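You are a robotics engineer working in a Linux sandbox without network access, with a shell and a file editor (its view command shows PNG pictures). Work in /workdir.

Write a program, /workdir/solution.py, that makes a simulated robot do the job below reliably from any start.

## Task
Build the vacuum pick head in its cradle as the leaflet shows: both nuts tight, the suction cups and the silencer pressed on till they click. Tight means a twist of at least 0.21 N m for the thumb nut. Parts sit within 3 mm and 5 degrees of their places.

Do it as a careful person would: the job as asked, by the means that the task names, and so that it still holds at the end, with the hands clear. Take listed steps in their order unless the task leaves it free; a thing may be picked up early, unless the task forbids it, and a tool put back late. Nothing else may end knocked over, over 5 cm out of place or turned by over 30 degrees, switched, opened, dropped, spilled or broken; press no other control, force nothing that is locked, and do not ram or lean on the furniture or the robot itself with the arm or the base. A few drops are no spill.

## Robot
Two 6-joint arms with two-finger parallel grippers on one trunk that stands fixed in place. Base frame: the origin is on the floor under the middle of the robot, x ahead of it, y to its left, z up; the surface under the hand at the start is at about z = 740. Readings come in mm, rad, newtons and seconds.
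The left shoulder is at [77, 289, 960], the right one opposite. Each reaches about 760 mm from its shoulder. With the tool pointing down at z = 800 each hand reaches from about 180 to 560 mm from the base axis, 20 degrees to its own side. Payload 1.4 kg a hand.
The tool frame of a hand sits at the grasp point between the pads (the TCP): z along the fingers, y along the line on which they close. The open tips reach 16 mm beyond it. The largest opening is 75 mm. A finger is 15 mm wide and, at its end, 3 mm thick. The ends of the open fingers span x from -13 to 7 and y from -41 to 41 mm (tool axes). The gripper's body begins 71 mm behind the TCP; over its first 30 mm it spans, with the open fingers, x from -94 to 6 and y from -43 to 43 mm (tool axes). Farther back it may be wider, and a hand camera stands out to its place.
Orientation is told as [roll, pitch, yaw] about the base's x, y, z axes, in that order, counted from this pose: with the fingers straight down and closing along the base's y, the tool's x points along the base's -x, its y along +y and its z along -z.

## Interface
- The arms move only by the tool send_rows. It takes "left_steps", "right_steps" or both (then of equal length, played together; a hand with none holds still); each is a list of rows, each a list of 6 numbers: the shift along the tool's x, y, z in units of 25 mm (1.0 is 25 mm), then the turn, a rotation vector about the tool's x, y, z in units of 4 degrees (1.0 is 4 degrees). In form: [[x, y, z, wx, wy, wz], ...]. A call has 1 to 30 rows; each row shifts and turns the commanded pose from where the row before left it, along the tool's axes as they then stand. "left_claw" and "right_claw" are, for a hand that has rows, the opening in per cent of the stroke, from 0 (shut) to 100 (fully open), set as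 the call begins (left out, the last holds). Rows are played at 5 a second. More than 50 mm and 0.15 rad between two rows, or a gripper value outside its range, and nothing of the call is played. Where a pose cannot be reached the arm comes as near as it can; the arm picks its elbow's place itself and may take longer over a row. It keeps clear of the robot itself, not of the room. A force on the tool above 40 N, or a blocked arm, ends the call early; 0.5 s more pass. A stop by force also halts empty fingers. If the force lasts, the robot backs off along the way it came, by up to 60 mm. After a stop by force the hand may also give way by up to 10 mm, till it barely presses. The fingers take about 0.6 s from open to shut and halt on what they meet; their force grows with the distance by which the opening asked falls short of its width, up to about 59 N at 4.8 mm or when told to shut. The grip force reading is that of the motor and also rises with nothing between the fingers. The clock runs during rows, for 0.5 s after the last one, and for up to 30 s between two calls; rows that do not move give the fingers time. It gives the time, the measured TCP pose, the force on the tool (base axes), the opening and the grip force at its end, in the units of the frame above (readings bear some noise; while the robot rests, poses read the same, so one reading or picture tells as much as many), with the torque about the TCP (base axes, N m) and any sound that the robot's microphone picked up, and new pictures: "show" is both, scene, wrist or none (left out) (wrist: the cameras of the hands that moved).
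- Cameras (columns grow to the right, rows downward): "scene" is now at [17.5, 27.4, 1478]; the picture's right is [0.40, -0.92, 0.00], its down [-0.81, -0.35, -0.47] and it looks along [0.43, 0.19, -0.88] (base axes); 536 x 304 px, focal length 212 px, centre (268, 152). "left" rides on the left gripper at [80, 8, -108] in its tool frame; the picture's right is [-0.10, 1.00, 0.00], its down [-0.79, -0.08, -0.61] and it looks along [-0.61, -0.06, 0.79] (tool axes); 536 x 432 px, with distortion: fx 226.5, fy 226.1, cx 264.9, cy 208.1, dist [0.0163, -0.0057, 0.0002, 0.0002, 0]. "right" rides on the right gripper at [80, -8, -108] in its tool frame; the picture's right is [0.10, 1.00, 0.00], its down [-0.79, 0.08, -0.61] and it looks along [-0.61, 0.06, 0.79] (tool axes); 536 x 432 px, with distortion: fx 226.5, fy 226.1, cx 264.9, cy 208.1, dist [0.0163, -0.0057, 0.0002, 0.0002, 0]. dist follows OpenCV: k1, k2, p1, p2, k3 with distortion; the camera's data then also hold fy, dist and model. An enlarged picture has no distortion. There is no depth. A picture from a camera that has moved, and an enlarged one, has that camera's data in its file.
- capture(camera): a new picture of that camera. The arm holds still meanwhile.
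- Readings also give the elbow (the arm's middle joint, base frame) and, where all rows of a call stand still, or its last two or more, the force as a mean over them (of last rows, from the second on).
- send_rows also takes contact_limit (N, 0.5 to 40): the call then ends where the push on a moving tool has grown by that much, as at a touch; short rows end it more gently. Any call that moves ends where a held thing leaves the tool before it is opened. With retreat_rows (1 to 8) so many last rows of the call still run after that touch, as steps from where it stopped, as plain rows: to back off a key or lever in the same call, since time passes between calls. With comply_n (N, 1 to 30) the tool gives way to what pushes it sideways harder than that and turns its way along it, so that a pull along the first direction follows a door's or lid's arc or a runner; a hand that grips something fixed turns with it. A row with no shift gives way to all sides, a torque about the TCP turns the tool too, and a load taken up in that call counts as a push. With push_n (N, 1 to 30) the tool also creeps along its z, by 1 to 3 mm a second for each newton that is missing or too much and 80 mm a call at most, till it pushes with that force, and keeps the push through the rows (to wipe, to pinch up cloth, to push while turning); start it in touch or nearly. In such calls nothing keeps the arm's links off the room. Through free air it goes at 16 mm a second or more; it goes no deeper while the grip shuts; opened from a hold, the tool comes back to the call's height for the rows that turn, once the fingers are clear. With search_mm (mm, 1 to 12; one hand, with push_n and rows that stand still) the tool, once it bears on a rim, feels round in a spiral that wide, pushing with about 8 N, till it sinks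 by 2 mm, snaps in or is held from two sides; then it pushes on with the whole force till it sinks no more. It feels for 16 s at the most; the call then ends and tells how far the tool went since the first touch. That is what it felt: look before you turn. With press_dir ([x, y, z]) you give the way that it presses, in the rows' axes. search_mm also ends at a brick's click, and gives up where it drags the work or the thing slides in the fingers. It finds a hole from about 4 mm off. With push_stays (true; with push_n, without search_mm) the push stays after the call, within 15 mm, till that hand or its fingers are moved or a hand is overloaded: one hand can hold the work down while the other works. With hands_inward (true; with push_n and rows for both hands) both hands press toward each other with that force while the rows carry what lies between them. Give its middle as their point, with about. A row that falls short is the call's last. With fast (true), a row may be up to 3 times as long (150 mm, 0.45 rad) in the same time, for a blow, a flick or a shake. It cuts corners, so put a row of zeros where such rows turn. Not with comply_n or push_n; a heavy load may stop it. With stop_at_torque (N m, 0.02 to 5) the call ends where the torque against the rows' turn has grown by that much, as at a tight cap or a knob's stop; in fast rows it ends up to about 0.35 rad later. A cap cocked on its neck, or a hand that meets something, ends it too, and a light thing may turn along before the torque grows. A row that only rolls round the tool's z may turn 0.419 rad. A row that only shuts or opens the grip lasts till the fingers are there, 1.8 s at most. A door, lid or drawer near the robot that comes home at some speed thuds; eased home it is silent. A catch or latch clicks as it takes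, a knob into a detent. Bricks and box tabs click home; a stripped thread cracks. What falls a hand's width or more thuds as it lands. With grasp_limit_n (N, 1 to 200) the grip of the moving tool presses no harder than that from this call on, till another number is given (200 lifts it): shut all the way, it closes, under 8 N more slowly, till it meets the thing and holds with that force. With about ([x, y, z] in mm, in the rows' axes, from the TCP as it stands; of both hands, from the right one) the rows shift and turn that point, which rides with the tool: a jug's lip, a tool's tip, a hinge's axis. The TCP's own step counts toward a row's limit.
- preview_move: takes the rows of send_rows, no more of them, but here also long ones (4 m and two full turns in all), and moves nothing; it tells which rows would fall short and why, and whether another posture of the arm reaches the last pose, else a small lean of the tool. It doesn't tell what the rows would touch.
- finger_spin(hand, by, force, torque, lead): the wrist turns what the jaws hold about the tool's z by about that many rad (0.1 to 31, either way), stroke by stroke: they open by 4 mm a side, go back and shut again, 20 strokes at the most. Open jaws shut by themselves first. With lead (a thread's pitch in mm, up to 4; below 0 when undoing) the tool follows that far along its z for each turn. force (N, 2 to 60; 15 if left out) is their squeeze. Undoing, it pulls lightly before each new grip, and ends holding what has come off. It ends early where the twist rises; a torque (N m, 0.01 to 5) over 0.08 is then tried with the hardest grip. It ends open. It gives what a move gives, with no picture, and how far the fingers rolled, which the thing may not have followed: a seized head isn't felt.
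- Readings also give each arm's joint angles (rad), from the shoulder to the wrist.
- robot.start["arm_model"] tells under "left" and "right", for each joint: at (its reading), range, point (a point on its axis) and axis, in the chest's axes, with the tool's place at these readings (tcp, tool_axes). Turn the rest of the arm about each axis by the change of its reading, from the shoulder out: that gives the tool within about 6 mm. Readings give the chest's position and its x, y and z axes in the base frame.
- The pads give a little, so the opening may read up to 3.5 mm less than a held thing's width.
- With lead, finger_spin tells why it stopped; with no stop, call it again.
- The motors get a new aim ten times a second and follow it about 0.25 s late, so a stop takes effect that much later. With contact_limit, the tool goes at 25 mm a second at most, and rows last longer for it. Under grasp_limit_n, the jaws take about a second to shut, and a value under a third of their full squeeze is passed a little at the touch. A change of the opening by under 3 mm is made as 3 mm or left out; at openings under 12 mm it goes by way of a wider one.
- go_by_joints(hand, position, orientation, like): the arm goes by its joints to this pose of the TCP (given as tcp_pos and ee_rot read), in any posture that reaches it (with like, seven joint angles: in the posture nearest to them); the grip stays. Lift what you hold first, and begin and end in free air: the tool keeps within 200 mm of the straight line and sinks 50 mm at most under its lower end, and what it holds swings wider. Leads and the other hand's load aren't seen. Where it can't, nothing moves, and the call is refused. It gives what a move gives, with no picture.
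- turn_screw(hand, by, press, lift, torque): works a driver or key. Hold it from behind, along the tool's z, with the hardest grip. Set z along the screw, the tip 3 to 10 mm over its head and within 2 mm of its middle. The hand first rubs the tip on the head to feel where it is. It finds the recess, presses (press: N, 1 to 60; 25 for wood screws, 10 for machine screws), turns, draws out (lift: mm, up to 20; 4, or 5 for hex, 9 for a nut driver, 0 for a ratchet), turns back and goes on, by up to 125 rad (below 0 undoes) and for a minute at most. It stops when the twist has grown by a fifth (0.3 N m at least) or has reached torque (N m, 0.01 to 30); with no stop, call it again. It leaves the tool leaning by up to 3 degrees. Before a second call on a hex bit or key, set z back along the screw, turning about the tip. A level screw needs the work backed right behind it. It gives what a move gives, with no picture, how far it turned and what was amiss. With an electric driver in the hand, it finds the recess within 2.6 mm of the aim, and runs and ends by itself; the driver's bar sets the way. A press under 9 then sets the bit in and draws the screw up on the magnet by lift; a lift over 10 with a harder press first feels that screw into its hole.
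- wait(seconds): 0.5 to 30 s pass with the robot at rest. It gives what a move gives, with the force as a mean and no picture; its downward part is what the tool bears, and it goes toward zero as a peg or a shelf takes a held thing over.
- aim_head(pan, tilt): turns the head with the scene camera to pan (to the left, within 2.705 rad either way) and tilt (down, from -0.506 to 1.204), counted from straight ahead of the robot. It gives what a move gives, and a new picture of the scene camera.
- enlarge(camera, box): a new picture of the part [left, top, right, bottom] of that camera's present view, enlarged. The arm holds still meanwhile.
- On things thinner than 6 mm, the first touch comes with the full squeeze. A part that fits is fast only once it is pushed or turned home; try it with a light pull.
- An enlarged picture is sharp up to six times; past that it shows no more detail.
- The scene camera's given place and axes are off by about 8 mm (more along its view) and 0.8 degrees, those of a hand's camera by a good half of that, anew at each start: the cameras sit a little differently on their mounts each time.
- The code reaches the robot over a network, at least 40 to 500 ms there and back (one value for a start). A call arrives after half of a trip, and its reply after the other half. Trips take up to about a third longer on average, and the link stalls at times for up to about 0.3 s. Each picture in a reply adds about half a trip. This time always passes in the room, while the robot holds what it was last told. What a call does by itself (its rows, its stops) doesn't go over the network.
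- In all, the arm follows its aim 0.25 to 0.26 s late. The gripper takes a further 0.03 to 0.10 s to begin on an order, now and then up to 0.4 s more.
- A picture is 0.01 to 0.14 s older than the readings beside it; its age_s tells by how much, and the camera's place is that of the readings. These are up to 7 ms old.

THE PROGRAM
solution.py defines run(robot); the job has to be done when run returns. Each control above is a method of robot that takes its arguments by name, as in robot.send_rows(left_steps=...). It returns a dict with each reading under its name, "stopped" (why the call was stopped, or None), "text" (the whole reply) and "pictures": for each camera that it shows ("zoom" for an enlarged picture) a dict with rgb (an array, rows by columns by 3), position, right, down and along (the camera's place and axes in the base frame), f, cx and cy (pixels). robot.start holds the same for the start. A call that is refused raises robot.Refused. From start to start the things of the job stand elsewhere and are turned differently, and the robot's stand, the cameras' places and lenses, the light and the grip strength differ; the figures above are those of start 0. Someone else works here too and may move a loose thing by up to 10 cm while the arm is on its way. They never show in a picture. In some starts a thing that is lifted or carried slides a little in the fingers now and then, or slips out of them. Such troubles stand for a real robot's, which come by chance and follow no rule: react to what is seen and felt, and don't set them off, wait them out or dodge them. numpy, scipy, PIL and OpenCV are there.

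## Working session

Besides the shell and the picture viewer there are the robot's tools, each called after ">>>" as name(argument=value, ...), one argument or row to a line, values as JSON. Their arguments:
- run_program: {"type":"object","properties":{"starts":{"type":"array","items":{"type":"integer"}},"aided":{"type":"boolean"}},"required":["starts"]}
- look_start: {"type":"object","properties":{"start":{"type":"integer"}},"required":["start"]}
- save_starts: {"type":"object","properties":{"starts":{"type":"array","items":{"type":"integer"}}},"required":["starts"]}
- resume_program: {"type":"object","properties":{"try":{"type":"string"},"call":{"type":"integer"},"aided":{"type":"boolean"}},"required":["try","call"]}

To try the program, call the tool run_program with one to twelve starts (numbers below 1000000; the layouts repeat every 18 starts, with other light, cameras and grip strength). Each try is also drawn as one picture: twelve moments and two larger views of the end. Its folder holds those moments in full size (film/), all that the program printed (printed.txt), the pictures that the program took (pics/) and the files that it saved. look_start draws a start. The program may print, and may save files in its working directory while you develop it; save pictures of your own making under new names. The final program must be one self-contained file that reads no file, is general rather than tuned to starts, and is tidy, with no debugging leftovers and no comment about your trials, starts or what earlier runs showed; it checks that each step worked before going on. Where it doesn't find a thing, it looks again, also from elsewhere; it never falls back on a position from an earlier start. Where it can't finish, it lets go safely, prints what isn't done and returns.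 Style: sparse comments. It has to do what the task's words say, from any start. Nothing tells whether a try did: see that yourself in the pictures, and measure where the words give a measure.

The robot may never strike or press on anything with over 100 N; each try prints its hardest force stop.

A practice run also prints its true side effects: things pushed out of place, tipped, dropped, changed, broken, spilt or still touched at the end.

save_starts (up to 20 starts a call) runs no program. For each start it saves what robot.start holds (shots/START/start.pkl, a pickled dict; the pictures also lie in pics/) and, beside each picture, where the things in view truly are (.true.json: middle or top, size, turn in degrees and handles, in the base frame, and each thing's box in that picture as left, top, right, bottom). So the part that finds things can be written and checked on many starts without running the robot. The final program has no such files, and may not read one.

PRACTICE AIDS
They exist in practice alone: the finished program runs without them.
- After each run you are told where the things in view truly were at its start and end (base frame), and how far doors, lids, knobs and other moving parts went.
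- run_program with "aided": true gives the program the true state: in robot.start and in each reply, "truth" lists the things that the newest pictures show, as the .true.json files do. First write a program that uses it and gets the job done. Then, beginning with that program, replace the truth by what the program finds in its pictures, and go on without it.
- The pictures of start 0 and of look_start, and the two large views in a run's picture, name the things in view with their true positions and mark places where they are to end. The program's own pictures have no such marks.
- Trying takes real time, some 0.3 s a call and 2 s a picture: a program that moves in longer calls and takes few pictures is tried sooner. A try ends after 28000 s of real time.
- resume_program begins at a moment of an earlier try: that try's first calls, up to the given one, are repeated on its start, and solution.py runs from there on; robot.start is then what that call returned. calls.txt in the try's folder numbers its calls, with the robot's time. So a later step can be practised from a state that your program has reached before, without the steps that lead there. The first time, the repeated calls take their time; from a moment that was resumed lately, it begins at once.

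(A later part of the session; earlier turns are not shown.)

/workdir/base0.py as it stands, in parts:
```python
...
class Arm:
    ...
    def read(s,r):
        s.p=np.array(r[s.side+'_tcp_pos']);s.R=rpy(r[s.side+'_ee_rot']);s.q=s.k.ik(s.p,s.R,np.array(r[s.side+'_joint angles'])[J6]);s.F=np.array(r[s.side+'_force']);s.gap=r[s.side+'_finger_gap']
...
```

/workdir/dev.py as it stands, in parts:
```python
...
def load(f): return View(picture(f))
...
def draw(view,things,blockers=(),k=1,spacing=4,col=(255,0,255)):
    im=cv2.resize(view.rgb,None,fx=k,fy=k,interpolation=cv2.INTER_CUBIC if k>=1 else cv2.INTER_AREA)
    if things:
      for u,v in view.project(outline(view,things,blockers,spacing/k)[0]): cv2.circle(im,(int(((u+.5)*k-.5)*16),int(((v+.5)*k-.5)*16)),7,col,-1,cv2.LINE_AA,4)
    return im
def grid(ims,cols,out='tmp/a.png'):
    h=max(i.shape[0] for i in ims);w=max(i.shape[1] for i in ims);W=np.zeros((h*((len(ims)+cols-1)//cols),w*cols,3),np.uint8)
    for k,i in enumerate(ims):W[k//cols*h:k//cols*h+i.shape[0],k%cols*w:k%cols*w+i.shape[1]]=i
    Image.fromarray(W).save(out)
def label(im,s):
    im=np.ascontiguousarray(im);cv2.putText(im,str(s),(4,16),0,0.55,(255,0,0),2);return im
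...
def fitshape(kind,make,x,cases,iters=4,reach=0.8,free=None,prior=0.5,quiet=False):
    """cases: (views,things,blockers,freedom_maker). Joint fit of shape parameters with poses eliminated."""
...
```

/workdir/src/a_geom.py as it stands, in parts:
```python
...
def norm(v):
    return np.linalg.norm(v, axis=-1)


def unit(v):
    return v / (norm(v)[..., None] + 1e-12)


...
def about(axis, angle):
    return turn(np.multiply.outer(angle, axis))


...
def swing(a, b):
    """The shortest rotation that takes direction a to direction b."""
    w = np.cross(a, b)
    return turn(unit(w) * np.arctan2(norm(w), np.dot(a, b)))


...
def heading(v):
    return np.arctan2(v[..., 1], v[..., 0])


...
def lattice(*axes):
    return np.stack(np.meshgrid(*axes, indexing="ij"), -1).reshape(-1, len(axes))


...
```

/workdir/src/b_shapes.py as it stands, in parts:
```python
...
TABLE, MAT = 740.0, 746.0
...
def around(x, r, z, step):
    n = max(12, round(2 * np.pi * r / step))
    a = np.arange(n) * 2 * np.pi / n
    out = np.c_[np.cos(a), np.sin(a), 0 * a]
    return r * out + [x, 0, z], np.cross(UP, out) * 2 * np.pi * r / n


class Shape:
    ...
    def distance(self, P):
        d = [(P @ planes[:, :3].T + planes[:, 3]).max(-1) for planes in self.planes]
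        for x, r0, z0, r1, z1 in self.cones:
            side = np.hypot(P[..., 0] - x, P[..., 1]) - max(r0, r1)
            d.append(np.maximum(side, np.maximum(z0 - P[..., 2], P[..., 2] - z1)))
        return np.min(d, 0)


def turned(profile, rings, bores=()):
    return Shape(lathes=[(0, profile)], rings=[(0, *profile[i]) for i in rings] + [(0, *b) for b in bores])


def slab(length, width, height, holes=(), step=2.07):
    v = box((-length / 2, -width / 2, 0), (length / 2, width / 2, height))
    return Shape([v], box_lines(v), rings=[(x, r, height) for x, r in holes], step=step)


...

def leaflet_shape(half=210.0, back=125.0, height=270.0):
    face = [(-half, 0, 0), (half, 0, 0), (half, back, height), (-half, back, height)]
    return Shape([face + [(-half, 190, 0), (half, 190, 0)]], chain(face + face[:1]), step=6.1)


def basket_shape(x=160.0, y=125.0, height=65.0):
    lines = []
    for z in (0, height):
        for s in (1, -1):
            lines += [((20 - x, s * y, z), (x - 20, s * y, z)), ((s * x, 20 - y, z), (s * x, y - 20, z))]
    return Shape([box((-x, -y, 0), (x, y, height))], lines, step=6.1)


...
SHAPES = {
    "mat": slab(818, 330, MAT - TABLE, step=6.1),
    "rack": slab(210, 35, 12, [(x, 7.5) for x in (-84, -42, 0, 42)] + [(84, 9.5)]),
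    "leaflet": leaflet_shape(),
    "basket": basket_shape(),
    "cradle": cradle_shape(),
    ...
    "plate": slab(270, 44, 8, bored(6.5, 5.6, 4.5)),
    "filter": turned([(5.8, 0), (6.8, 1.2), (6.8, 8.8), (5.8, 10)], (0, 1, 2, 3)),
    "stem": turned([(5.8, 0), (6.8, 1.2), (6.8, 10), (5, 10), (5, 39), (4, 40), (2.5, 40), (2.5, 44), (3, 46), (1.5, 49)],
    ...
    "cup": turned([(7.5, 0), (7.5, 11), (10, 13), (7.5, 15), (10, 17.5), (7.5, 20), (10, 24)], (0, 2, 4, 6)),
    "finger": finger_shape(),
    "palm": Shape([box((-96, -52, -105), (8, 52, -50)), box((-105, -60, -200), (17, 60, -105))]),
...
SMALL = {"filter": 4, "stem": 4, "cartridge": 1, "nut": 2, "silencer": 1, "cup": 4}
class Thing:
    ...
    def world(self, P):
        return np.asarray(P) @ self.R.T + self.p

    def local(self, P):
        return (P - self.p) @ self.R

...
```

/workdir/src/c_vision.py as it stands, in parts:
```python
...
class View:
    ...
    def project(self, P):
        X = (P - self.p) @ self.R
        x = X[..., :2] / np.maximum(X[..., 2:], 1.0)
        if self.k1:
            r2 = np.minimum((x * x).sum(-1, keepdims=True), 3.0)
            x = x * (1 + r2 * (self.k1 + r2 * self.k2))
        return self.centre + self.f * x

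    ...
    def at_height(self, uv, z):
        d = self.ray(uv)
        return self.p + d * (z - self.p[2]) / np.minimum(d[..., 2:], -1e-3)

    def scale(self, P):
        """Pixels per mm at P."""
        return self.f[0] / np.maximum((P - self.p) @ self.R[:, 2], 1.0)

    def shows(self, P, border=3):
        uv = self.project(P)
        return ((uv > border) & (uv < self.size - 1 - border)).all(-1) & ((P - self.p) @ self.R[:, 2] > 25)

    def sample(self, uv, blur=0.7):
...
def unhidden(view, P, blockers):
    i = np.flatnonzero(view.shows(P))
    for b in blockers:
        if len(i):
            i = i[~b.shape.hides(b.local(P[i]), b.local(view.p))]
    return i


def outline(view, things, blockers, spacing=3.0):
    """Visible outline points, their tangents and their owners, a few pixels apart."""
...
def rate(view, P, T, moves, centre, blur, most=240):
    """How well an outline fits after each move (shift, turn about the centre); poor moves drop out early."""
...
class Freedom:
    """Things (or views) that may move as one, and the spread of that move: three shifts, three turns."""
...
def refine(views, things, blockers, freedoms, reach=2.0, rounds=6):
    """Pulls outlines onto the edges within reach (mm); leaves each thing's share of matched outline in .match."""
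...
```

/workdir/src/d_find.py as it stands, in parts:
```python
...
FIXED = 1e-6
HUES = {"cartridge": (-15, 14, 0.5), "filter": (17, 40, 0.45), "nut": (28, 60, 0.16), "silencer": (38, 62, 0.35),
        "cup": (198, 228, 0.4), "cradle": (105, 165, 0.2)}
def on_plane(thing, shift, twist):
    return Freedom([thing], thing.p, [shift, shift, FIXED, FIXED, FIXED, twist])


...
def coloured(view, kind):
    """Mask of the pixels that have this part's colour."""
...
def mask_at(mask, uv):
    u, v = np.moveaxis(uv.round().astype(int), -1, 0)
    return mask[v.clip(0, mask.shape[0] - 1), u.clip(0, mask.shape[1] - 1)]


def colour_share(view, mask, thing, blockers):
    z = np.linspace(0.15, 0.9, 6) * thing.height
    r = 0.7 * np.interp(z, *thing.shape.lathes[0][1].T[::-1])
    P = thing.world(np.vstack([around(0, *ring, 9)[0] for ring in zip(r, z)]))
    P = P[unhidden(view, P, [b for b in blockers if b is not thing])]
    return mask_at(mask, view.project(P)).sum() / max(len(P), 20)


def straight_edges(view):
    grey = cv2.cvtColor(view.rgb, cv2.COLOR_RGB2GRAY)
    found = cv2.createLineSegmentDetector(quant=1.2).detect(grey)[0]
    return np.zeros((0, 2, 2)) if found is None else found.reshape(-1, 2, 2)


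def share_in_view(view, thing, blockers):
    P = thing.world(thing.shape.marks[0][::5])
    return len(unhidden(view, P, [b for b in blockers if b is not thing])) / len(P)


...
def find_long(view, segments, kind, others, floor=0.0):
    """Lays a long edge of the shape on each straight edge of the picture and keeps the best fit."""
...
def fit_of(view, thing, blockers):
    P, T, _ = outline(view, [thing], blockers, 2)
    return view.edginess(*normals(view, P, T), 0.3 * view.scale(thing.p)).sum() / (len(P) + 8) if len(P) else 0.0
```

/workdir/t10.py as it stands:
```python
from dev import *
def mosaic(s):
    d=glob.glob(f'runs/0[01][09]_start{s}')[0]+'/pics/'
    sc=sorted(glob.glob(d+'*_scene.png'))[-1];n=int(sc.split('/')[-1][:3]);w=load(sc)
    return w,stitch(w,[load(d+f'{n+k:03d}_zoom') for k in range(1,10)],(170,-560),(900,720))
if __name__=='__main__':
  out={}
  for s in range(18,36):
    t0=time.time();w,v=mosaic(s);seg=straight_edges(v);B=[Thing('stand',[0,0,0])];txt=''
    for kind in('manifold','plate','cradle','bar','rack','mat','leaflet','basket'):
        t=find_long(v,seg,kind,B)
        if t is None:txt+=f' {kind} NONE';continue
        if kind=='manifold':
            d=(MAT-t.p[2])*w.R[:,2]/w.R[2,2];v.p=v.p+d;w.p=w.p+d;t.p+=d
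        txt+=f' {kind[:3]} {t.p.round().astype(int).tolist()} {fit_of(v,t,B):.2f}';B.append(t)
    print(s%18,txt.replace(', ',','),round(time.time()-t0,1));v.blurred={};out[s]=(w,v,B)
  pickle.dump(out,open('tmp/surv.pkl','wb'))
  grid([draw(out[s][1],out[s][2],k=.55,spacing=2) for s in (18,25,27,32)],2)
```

View /workdir/tmp/a.png

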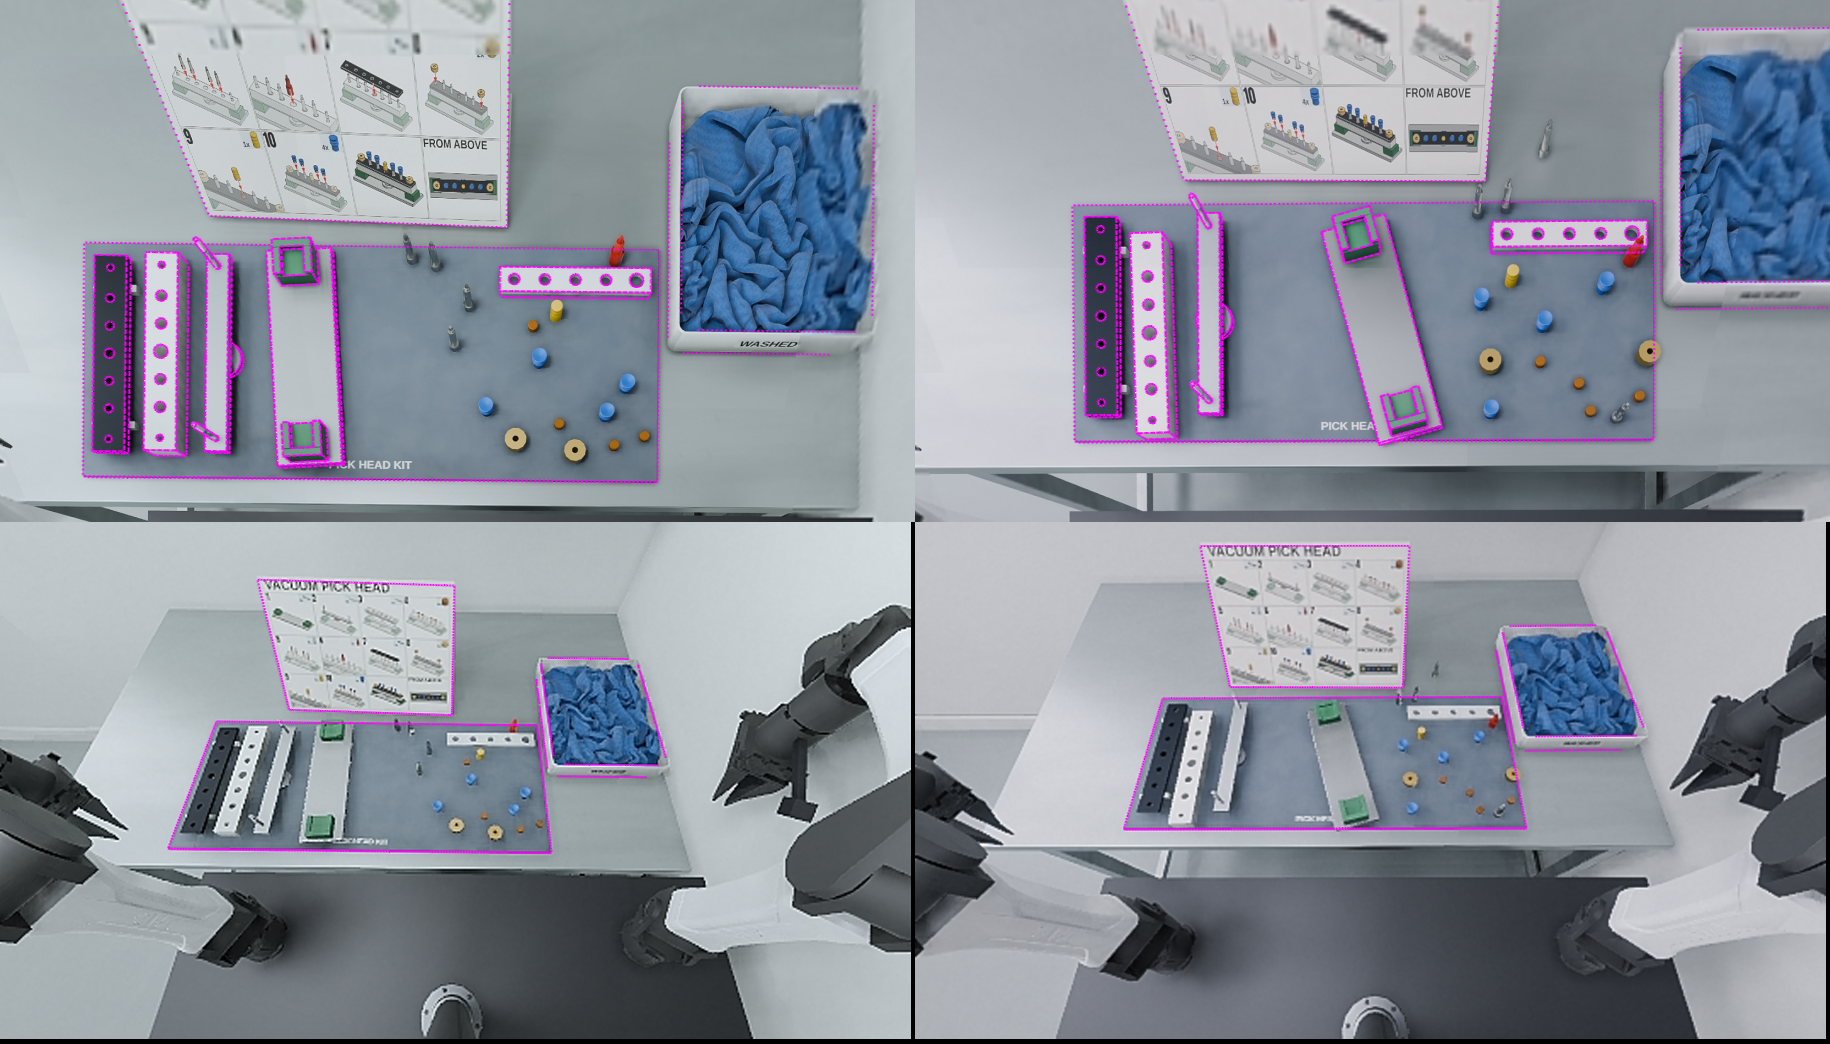

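```bash
cd /workdir && python3 - <<'E'
s=open('src/b_shapes.py').read()
s=s.replace('slab(818, 330','slab(812, 329').replace('half=210.0, back=125.0, height=270.0','half=212.0, back=150.0, height=260.0').replace('x=160.0, y=125.0, height=65.0','x=161.0, y=127.0, height=57.5')
s=s.replace('slab(210, 35, 12, [(x, 7.5) for x in (-84, -42, 0, 42)] + [(84, 9.5)])','slab(210, 34, 14, [(x, 7.5) for x in (-85, -42.5, 0, 42.5)] + [(85, 9.5)])')
open('src/b_shapes.py','w').write(s)
E
cat >> src/d_find.py <<'E'


def ground(P, others, margin=1.5):
    z = np.full(np.shape(P)[:-1], TABLE)
    for mat in others:
        if mat.kind == "mat":
            z = np.where((np.abs(mat.local(P)) < mat.shape.hi + margin)[..., :2].all(-1), MAT, z)
    return z


def settle(view, thing, others):
    """Slides a small thing along the line of sight till it rests on the mat or the table."""
    sight = (view.p - thing.middle) / (view.p - thing.middle)[2]
    if thing.axis[2] > 0.98:
        thing.p = thing.p + sight * (MAT - thing.p[2])
        thing.p = thing.p + sight * (ground(thing.p, others) - MAT)
    else:
        P = thing.world(thing.shape.corners)
        rise = TABLE - P[:, 2].min()
        P = P + sight * rise
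        thing.p = thing.p + sight * (rise + (ground(P, others, -3) - P[:, 2]).max())


def posed(kind, middle, axis):
    return Thing(kind, middle - axis * SHAPES[kind].hi[2] / 2, swing(UP, axis))


def fallen_axes(kind, count=20):
    a = np.arange(count) * 2 * np.pi / count
    axes = np.c_[np.cos(a), np.sin(a), 0 * a]
    return axes[:count // 2] if kind == "filter" else axes


def loose(thing, shift=5.0, rise=None):
    standing = thing.axis[2] > 0.995
    tilt = FIXED if standing else 0.15
    return Freedom([thing], thing.middle, [shift, shift, rise or (FIXED if standing else 1.5), tilt, tilt, tilt])


def quality(view, thing, blockers, mask):
    q = fit_of(view, thing, blockers) * min(1, share_in_view(view, thing, blockers) + 0.35)
    if mask is None or q == 0:
        return q
    uv = view.project(thing.world(thing.shape.corners))
    rim = uv[ConvexHull(uv).vertices]
    spill = mask_at(mask, rim + unit(rim - rim.mean(0)) * 3.5 * view.scale(thing.p)).mean()
    return q * min(1, colour_share(view, mask, thing, blockers) + 0.15) * (1 - 0.7 * spill)


def try_poses(view, kind, spots, axes, others, step, keep):
    """The best few poses with the middle at one of the spots and one of the axes."""
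    centre, found = spots.mean(0), []
    for axis in axes:
        P, T, _ = outline(view, [posed(kind, centre, axis)], [], max(2.0, 1.6 * view.scale(centre)))
        if len(P) > 10:
            score = rate(view, P, T, np.c_[spots - centre, 0 * spots], centre, 0.5 * step * view.scale(centre), 100)
            for _ in range(keep):
                i = score.argmax()
                found.append((score[i], posed(kind, spots[i], axis)))
                score = score * (norm(spots - spots[i]) > 12)
    return found


def distinct(found, gap=12.0):
    kept = []
    for score, thing in sorted(found, key=lambda f: -f[0]):
        if all(t.shape.distance(t.local(thing.middle)) > gap - 7 for _, t in kept):
            kept.append((score, thing))
    return kept


def polish(view, found, others, mask, count):
    blockers = [t for t in others if t.kind != "mat"]
    result = []
    for _, thing in distinct(found)[:count]:
        variants = [thing]
        if thing.axis[2] < 0.5 and thing.height > 40:
            side = unit(np.cross(thing.axis, view.p - thing.middle))
            variants += [posed(thing.kind, thing.middle, about(side, a) @ thing.axis) for a in (0.3, 0.65)]
        for t in variants:
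            for reach in (2.0, 1.0):
                settle(view, t, others)
                refine([view], [t], blockers, [loose(t)], reach, 2)
            result.append((quality(view, t, blockers, mask) - 0.03 * (t.axis[2] < 0.99), t))
    return result


def find_small(view, kind, others, area, wanted):
    """Candidates (quality, thing) within the area (low corner, high corner), best first."""
    step = 1.5
    spots = lattice(*[np.arange(a, b, step) for a, b in zip(*area)], [MAT + 0.4 * SHAPES[kind].hi[2]])
    spots = spots[view.shows(spots)]
    mask = coloured(view, kind) if kind in HUES else None
    if mask is None:
        busy = [view.sample(view.project(spots + d), 1.0 * np.median(view.scale(spots)) if len(spots) else 1)[:, 1]
                for d in np.vstack([np.zeros(3), around(0, 9, 0, 5)[0]])]
        stands_out = [np.minimum(np.abs(busy[0] - a), np.abs(busy[0] - b)) for a, b in zip(busy[1:7], busy[7:])]
        spots = spots[np.max(stands_out, 0) > 5]
    else:
        spots = spots[mask_at(mask, view.project(spots))]
    raised = spots + 16 * unit(view.p - spots)
    spots = spots[unhidden(view, raised, [t for t in others if t.kind != "mat"])]
    cell = (spots[:, :2] // (0.12 * (view.p[2] - MAT))) @ [1000, 1]
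    groups = [spots[cell == c] for c in np.unique(cell) if (cell == c).sum() > 5]
    result = []
    for axes in ([UP], fallen_axes(kind)):
        found = [f for g in groups if len(g) > 5 for f in try_poses(view, kind, g, axes, others, step, 3 if len(axes) == 1 else 1)]
        result = distinct(result + polish(view, found, others, mask, wanted + 4))
        sure = [t for q, t in result if q > 0.56]
        if len(sure) >= wanted:
            break
        groups = [g[unhidden(view, g - 40 * unit(view.p - g), sure)] for g in groups]
    return result


def find_fixtures(view, wide):
    """The long parts and what else stands on the bench; levels the view on them."""
    segments, things = straight_edges(view), [Thing("stand", [0, 0, 0])]
    for kind in ("manifold", "plate", "cradle", "bar", "rack", "mat", "leaflet", "basket"):
        thing = find_long(view, segments, kind, things)
        if thing is None:
            continue
        things.append(thing)
        z = {"plate": MAT + 9, "mat": TABLE, "leaflet": TABLE, "basket": TABLE}.get(kind, MAT)
        if len(things) == 2:
            shift = (z - thing.p[2]) * wide.R[:, 2] / wide.R[2, 2]
            view.p, wide.p, thing.p = view.p + shift, wide.p + shift, thing.p + shift
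        thing.p, thing.R = view.at_height(view.project(thing.p), z), about(UP, heading(thing.R[:, 0]))
        if kind in ("mat", "basket"):
            level = Freedom([view, wide], things[1].p, [FIXED, FIXED, 20, 0.02, 0.02, FIXED])
            refine([view], things[1:], things, [level] + [on_plane(t, 10, 0.05) for t in things[1:]], 5, 5)
    return things
E
cat > t12.py <<'E'
from t10 import *
out={}
for s in map(int,sys.argv[2:]):
    t0=time.time();w,v=mosaic(s);B=find_fixtures(v,w);t1=time.time();txt='';C=[]
    for kind,n in SMALL.items():
        if kind!='stem':C+=find_small(v,kind,B,((180,-420),(780,700)),n)
    C=distinct(C)
    B+=[t for k,n in SMALL.items() for q,t in [c for c in C if c[1].kind==k][:n] if q>.35];t2=time.time()
    S=find_small(v,'stem',B,((180,-420),(780,700)),4);C+=S;B+=[t for q,t in S[:4] if q>.35]
    for k,n in SMALL.items():txt+=f' {k[:3]} '+','.join(f'{q*100:.0f}'+(f'/{np.degrees(np.arccos(t.axis[2])):.0f}' if t.axis[2]<.99 else '') for q,t in [c for c in C if c[1].kind==k][:n+1])
    print(s%18,txt,np.diff([t0,t1,t2,time.time()]).round(),flush=True);v.blurred={};pickle.dump((w,v,B),open(f'tmp/map{s}.pkl','wb'))
E
export OMP_NUM_THREADS=1 OPENBLAS_NUM_THREADS=1; python3 t12.py a $(seq 18 26) > tmp/o1 2>&1 & python3 t12.py b $(seq 27 35) > tmp/o2 2>&1; wait; cat tmp/o1 tmp/o2
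```

```text
0  fil 60,59,57,57 ste 47,45,44,43,35 car 50,6 nut 66,64 sil 57,16 cup 55,53,53,53 [ 9.  1. 27.]
1  fil 58,58,58,57,1 ste 44,36,35/74,35,34 car 50,38/94 nut 66,61 sil 57,14 cup 52,51,51,49,9 [10.  2. 31.]
2  fil 60,58,56,55 ste 46,43,38/89,38,34/58 car 48 nut 66,61 sil 56,13 cup 50,50,48,47 [10.  2. 28.]
3  fil 59,59,58,58 ste 40,36,36,35,35 car 50,43/93 nut 65,60 sil 60,14 cup 56,54,52,52 [ 9.  2. 31.]
4  fil 61,60,60,56 ste 42,41/55,39,37/89,32/61 car 47 nut 64,62 sil 59,14 cup 56,54,54,52 [10.  1. 31.]
5  fil 60,57,57,56 ste 37,37,37,36,36 car 46/90,26 nut 66,63 sil 58,13 cup 52,51,50,50,8/94 [ 8.  1. 35.]
6  fil 57,57,56,56 ste 40/49,39,35,35/94,35 car 56,48/94 nut 66,65 sil 60,17 cup 53,51,50,50 [ 9.  2. 31.]
7  fil 60,60,60,56 ste 42,38,38,36,35 car 44/90,25 nut 67,66 sil 56,16 cup 54,52,50,47 [ 8.  2. 26.]
8  fil 58,58,58,58 ste 40,37,36,34,33/91 car 48,34/93 nut 67,66 sil 56 cup 56,52,52,49,11/88 [10.  2. 28.]
9  fil 61,60,60,59 ste 49,42,42,35,34 car 47,13/87 nut 66,66 sil 59 cup 57,54,53,48 [ 8.  1. 27.]
10  fil 59,59,58,42/88 ste 40,39,39/88,39,37 car 44,5 nut 65,63 sil 59 cup 54,52,48,47 [ 9.  2. 28.]
11  fil 57,56,56,54 ste 41,37,36,35,34 car 47,13/91 nut 66,65 sil 58,12 cup 50,49,49,48 [ 9.  2. 34.]
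12  fil 58,58,57,56 ste 42,42,36/93,35/89,34 car 44/49,5 nut 64,63 sil 56 cup 53,52,51,50 [12.  1. 30.]
13  fil 62,59,58,58 ste 40,38,37,34,31 car 44/90,20 nut 63,61 sil 58,14 cup 54,54,49,49,11/89 [10.  2. 34.]
14  fil 61,60,60,58 ste 41,40,39,38/88,35 car 50,22/92 nut 12/94,11/93,9/92 sil 59,15 cup 57,54,51,50,10/86 [11.  2. 25.]
15  fil 60,60,60,59 ste 45,44,37,35,35/64 car 43,7 nut 65,12/92,11/90 sil 40 cup 56,54,54,53 [11.  2. 24.]
16  fil 59,59,58,3/90 ste 43,43,43,39,35/89 car 49,10/87 nut 68,56 sil 60 cup 55,55,55,54 [12.  2. 21.]
17  fil 62,61,61,59 ste 47,39,35,33,32/65 car 43 nut 66,66 sil 60,15 cup 57,56,53,49,1 [10.  1. 27.]
```

```bash
cd /workdir && cat > t13.py <<'E'
from dev import *
ims=[]
for f,c in (('runs/009_start22/pics/025_zoom',(265,170)),('runs/010_start35/pics/025_zoom',(255,225))):
    im=load(f).rgb[c[1]-90:c[1]+90,c[0]-160:c[0]+160];ims.append(cv2.resize(im,None,fx=2.5,fy=2.5,interpolation=cv2.INTER_CUBIC))
row=[]
for s in (23,25,30,31):
    w,v,B=pickle.load(open(f'tmp/map{s}.pkl','rb'));t=[t for t in B if t.kind=='cartridge'][0];u=v.project(t.middle).astype(int)
    im=v.rgb[u[1]-45:u[1]+45,u[0]-45:u[0]+45]
    if s==30:im=np.rot90(im)
    row.append(cv2.resize(im[:,25:65],None,fx=5,fy=5,interpolation=cv2.INTER_CUBIC))
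ims+=[np.hstack(row),load('runs/010_start33/pics/025_zoom').rgb]
grid(ims,2)
E
python3 t13.py
```

```text
(no output)
```

View /workdir/tmp/a.png

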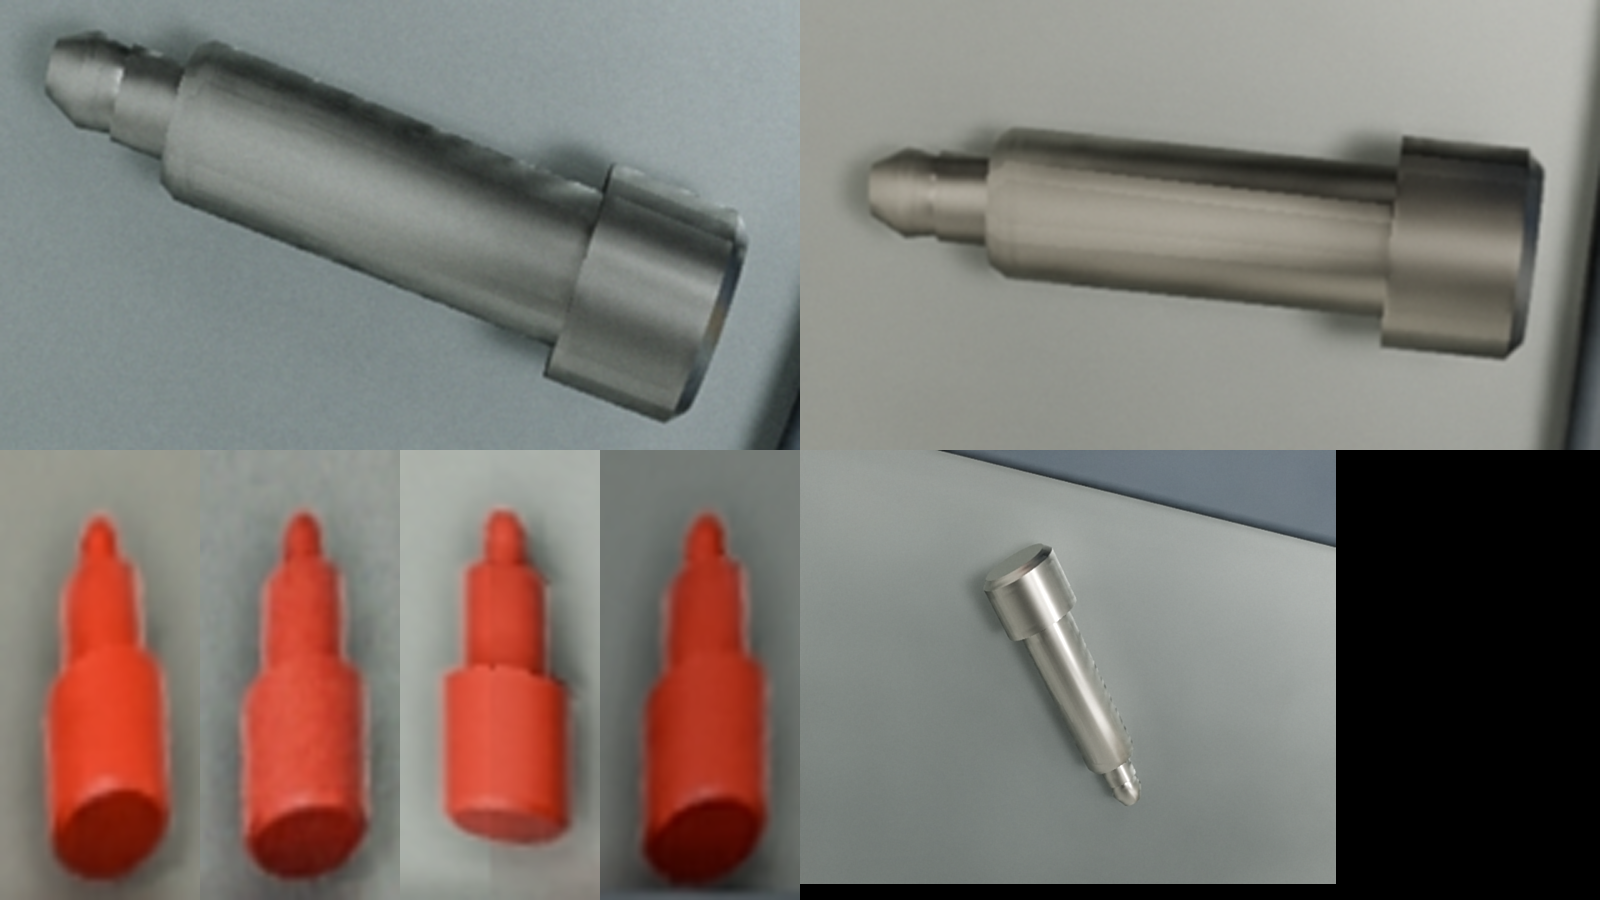

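```bash
cd /workdir && cat > prof.py <<'E'
from dev import *
MK={
'stem':(lambda x:turned([(x[0],0),(x[1],x[2]),(x[1],x[3]),(x[4],x[3]),(x[4],x[5]),(x[6],x[7]),(x[8],x[7]),(x[8],x[9]),(x[10],49)],(0,1,2,5,8)),[6,7,1,9.5,5.2,38.7,4,40,3.1,46,1.6]),
'cartridge':(lambda x:turned([(x[0],0),(x[1],x[2]),(x[1],x[3]),(x[4],x[3]),(x[4],x[5]),(x[6],x[7]),(x[8],x[7]),(x[8],x[9]),(x[10],47)],(0,1,2,5,8)),[8,9,1,22,6,36.7,4.8,38,3.1,44,1.6]),
'filter':(lambda x:turned([(x[0],0),(x[1],x[2]),(x[1],10-x[2]),(x[0],10)],(0,1,2,3)),[6,7,1.2]),
'nut':(lambda x:turned([(x[0],0),(x[0],x[1]),(x[2],x[1]),(x[2],16)],(0,2,3),[(x[3],16)]),[8,5,14.8,4.2]),
'silencer':(lambda x:turned([(x[0],0),(x[0],x[1]),(x[2],x[3]),(x[0],x[4]),(x[2],x[5]),(x[0],x[6]),(x[0],x[7]),(x[8],26)],(0,6,7)),[7.5,12,7,14,17,20,22,25,6.5]),
'cup':(lambda x:turned([(x[0],0),(x[0],x[1]),(x[2],x[3]),(x[4],x[5]),(x[2],x[6]),(x[4],x[7]),(x[8],24)],(0,2,4,6)),[7.5,11,10,13,7.5,15,17.5,20,10]),
}
def guess(v,kind,base,top,z,tilt):
    H=SHAPES[kind].hi[2];best=None
    b=v.at_height(np.array(base,float),z);r=unit(v.ray(np.array(top,float)))
    for k in np.arange(.8,1.2,.02):
        B=v.p+k*(b-v.p);c=(B-v.p)@r;D=H*H-norm(B-v.p)**2+c*c
        if D<0:continue
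        for sg in(1,-1):
            a=unit(v.p+(c+sg*np.sqrt(D))*r-B)
            if abs(np.degrees(np.arccos(a[2]))-tilt)>20:continue
            t=Thing(kind,B,swing(UP,a));refine([v],[t],[],[Freedom([t],t.middle,[3,3,3,.1,.1,.1])],1.5,4);q=fit_of(v,t,[])
            if best is None or q>best[0]:best=(q,t)
    return best[1]
if __name__=='__main__':
  d='runs/005_start12/pics/'
  C={'stem':[('runs/009_start22/pics/025_zoom',(392,208),(124,106),747,92),('runs/010_start35/pics/025_zoom',(388,235),(122,212),747,92),('runs/010_start33/pics/025_zoom',(217,115),(332,351),747,92),(d+'038_zoom',(269,142),(286,338),746,0)],
  'filter':[(d+'046_zoom',(281,251),(279,301),746,0),(d+'049_zoom',(420,358),(419,395),746,0),(d+'051_zoom',(395,386),(394,420),746,0),('runs/009_start28/pics/025_zoom',(330,272),(277,252),747,90)],
  'nut':[(d+'053_zoom',(268,243),(264,312),746,0)],'silencer':[(d+'049_zoom',(287,214),(280,328),746,0)],'cup':[(d+'044_zoom',(280,200),(271,327),746,0),(d+'053_zoom',(373,148),(366,258),746,0)]}
  ims=[]
  for kind in MK:
    mk,x=MK[kind];SHAPES[kind]=mk(x);cases=[]
    if kind=='cartridge':
        for s in (23,25,30,31,24,18,26):
            w,v,B=pickle.load(open(f'tmp/map{s}.pkl','rb'));t=find_small(v,kind,B[:9],((180,-420),(780,700)),1)[0][1];cases.append(([v],[t],[],lambda t=t:[loose(t)]))
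    else:
      for f,b,tp,z,tilt in C[kind]:
        v=load(f);t=guess(v,kind,b,tp,z,tilt);cases.append(([v],[t],[],lambda t=t:[Freedom([t],t.middle,[5,5,5,.1,.1,.1])]))
    x=fitshape(kind,mk,x,cases,5,1.0,prior=2,quiet=True);x=fitshape(kind,mk,x,cases,4,.4,prior=2)
    for (v,),(t,),_,_ in cases[:3]:
        k=round(300/max(t.height,30)/v.scale(t.p),1);im=np.pad(draw(v,[t],k=k,spacing=6) if k<5 else draw(v,[t],k=3,spacing=6),((200,200),(200,200),(0,0)));u=(v.project(t.middle)*(k if k<5 else 3)).astype(int)+200;ims.append(im[u[1]-180:u[1]+180,u[0]-180:u[0]+180])
  grid(ims,5)
E
python3 prof.py
```

```text
stem [5.74, 7.0, 1.18, 10.54, 4.98, 38.8, 4.25, 40.04, 2.89, 46.62, 1.76] sd [0.14 0.03 0.06 0.05 0.02 0.27 0.09 0.08 0.04 0.23 0.09] match [0.86 0.95]
cartridge [7.61, 8.63, 1.44, 21.23, 5.76, 35.68, 4.88, 39.15, 2.97, 43.74, 2.27] sd [0.09 0.04 0.14 0.15 0.08 0.57 0.09 0.18 0.14 0.61 0.12] match [0.75 0.82]
filter [5.69, 6.91, 1.19] sd [0.06 0.05 0.03] match [0.93 0.96]
nut [8.6, 4.67, 14.75, 4.17] sd [0.26 0.14 0.17 0.11] match [0.88 0.88]
silencer [8.04, 11.81, 7.28, 14.17, 17.96, 19.99, 22.41, 24.48, 7.67] sd [0.09 0.54 0.22 0.64 0.51 0.7  0.6  0.19 0.16] match [0.88 0.88]
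cup [7.55, 11.55, 9.95, 12.74, 6.6, 16.13, 17.86, 20.21, 10.18] sd [0.05 0.18 0.05 0.06 0.44 0.29 0.06 0.46 0.06] match [0.99 1.  ]
```

View /workdir/tmp/a.png

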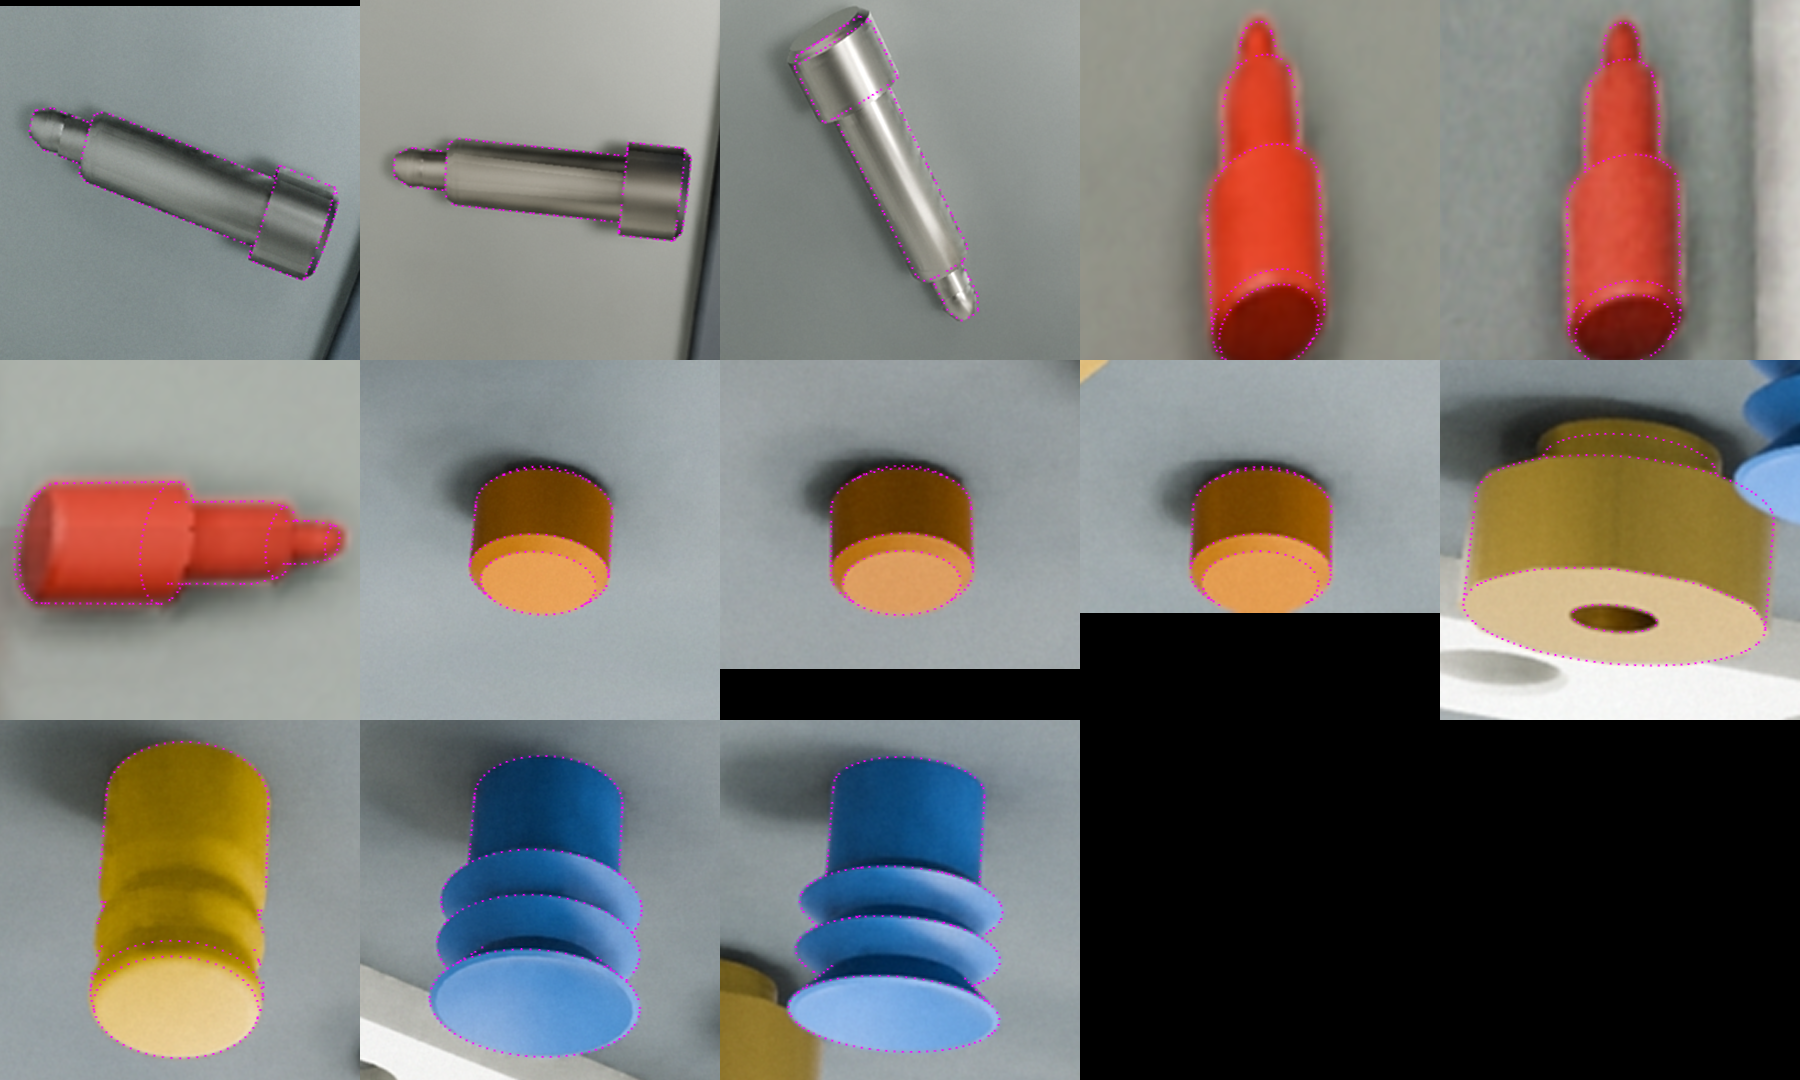

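```bash
cd /workdir && python3 - <<'E'
s=open('src/b_shapes.py').read()
a=s.index('    "filter": turned');b=s.index('    "finger": finger')
s=s[:a]+'''    "filter": turned([(5.8, 0), (7, 1.2), (7, 8.8), (5.8, 10)], (0, 1, 2, 3)),
    "stem": turned([(5.8, 0), (7, 1.2), (7, 10.5), (5, 10.5), (5, 39), (4.2, 40), (2.9, 40), (2.9, 46.6), (1.75, 49)],
                   (0, 1, 2, 5, 8)),
    "cartridge": turned([(7.8, 0), (9, 1.2), (9, 21.5), (6, 21.5), (6, 37), (5.2, 38), (2.9, 38), (2.9, 44.6), (1.75, 47)],
                        (0, 1, 2, 5, 8)),
    "nut": turned([(9, 0), (9, 5.5), (14.8, 5.5), (14.8, 16)], (0, 2, 3), [(4.2, 16)]),
    "silencer": turned([(8, 0), (8, 12), (7.3, 14), (8, 16), (8, 18), (7.3, 20), (8, 22), (8, 25), (7.3, 26)], (0, 8)),
    "cup": turned([(7.5, 0), (7.5, 11), (9.9, 12.8), (6.8, 15.6), (9.9, 17.9), (6.8, 20.3), (10.1, 24)], (0, 2, 4, 6)),
'''+s[b:]
open('src/b_shapes.py','w').write(s)
E
cat > t14.py <<'E'
from dev import *
for s in map(int,sys.argv[1:]):
    w,v,B=pickle.load(open(f'tmp/map{s}.pkl','rb'));B=[t for t in B if t.kind!='stem'];t0=time.time()
    for t in B:t.shape=SHAPES[t.kind]
    S=find_small(v,'stem',B,((180,-420),(780,700)),4);ims=[]
    for q,t in (S+S[-1:]*6)[:6]:
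        u=v.project(t.middle);c=View(dict(rgb=cv2.resize(cv2.getRectSubPix(v.rgb,(76,76),tuple(u)),None,fx=2,fy=2,interpolation=cv2.INTER_CUBIC),position=v.p,right=v.R[:,0],down=v.R[:,1],along=v.R[:,2],f=v.f[0]*2,cx=(v.centre[0]-u[0]+38)*2,cy=(v.centre[1]-u[1]+38)*2))
        ims.append(label(draw(c,[t],spacing=7),f'{s%18} {q*100:.0f}/{np.degrees(np.arccos(t.axis[2])):.0f}'))
    pickle.dump((ims,S),open(f'tmp/st{s}.pkl','wb'));print(round(time.time()-t0),end=' ')
E
cat > t14.sh <<'E'
export OMP_NUM_THREADS=1 OPENBLAS_NUM_THREADS=1; python3 t14.py $(seq 18 26) & python3 t14.py $(seq 27 35); wait
python3 -c "
from dev import *
grid([i for s in range(18,36) for i in pickle.load(open(f'tmp/st{s}.pkl','rb'))[0]],12)"
E
sh t14.sh
```

```text
27 25 32 27 31 24 23 20 27 27 28 26 29 30 36 29 26 32 
```

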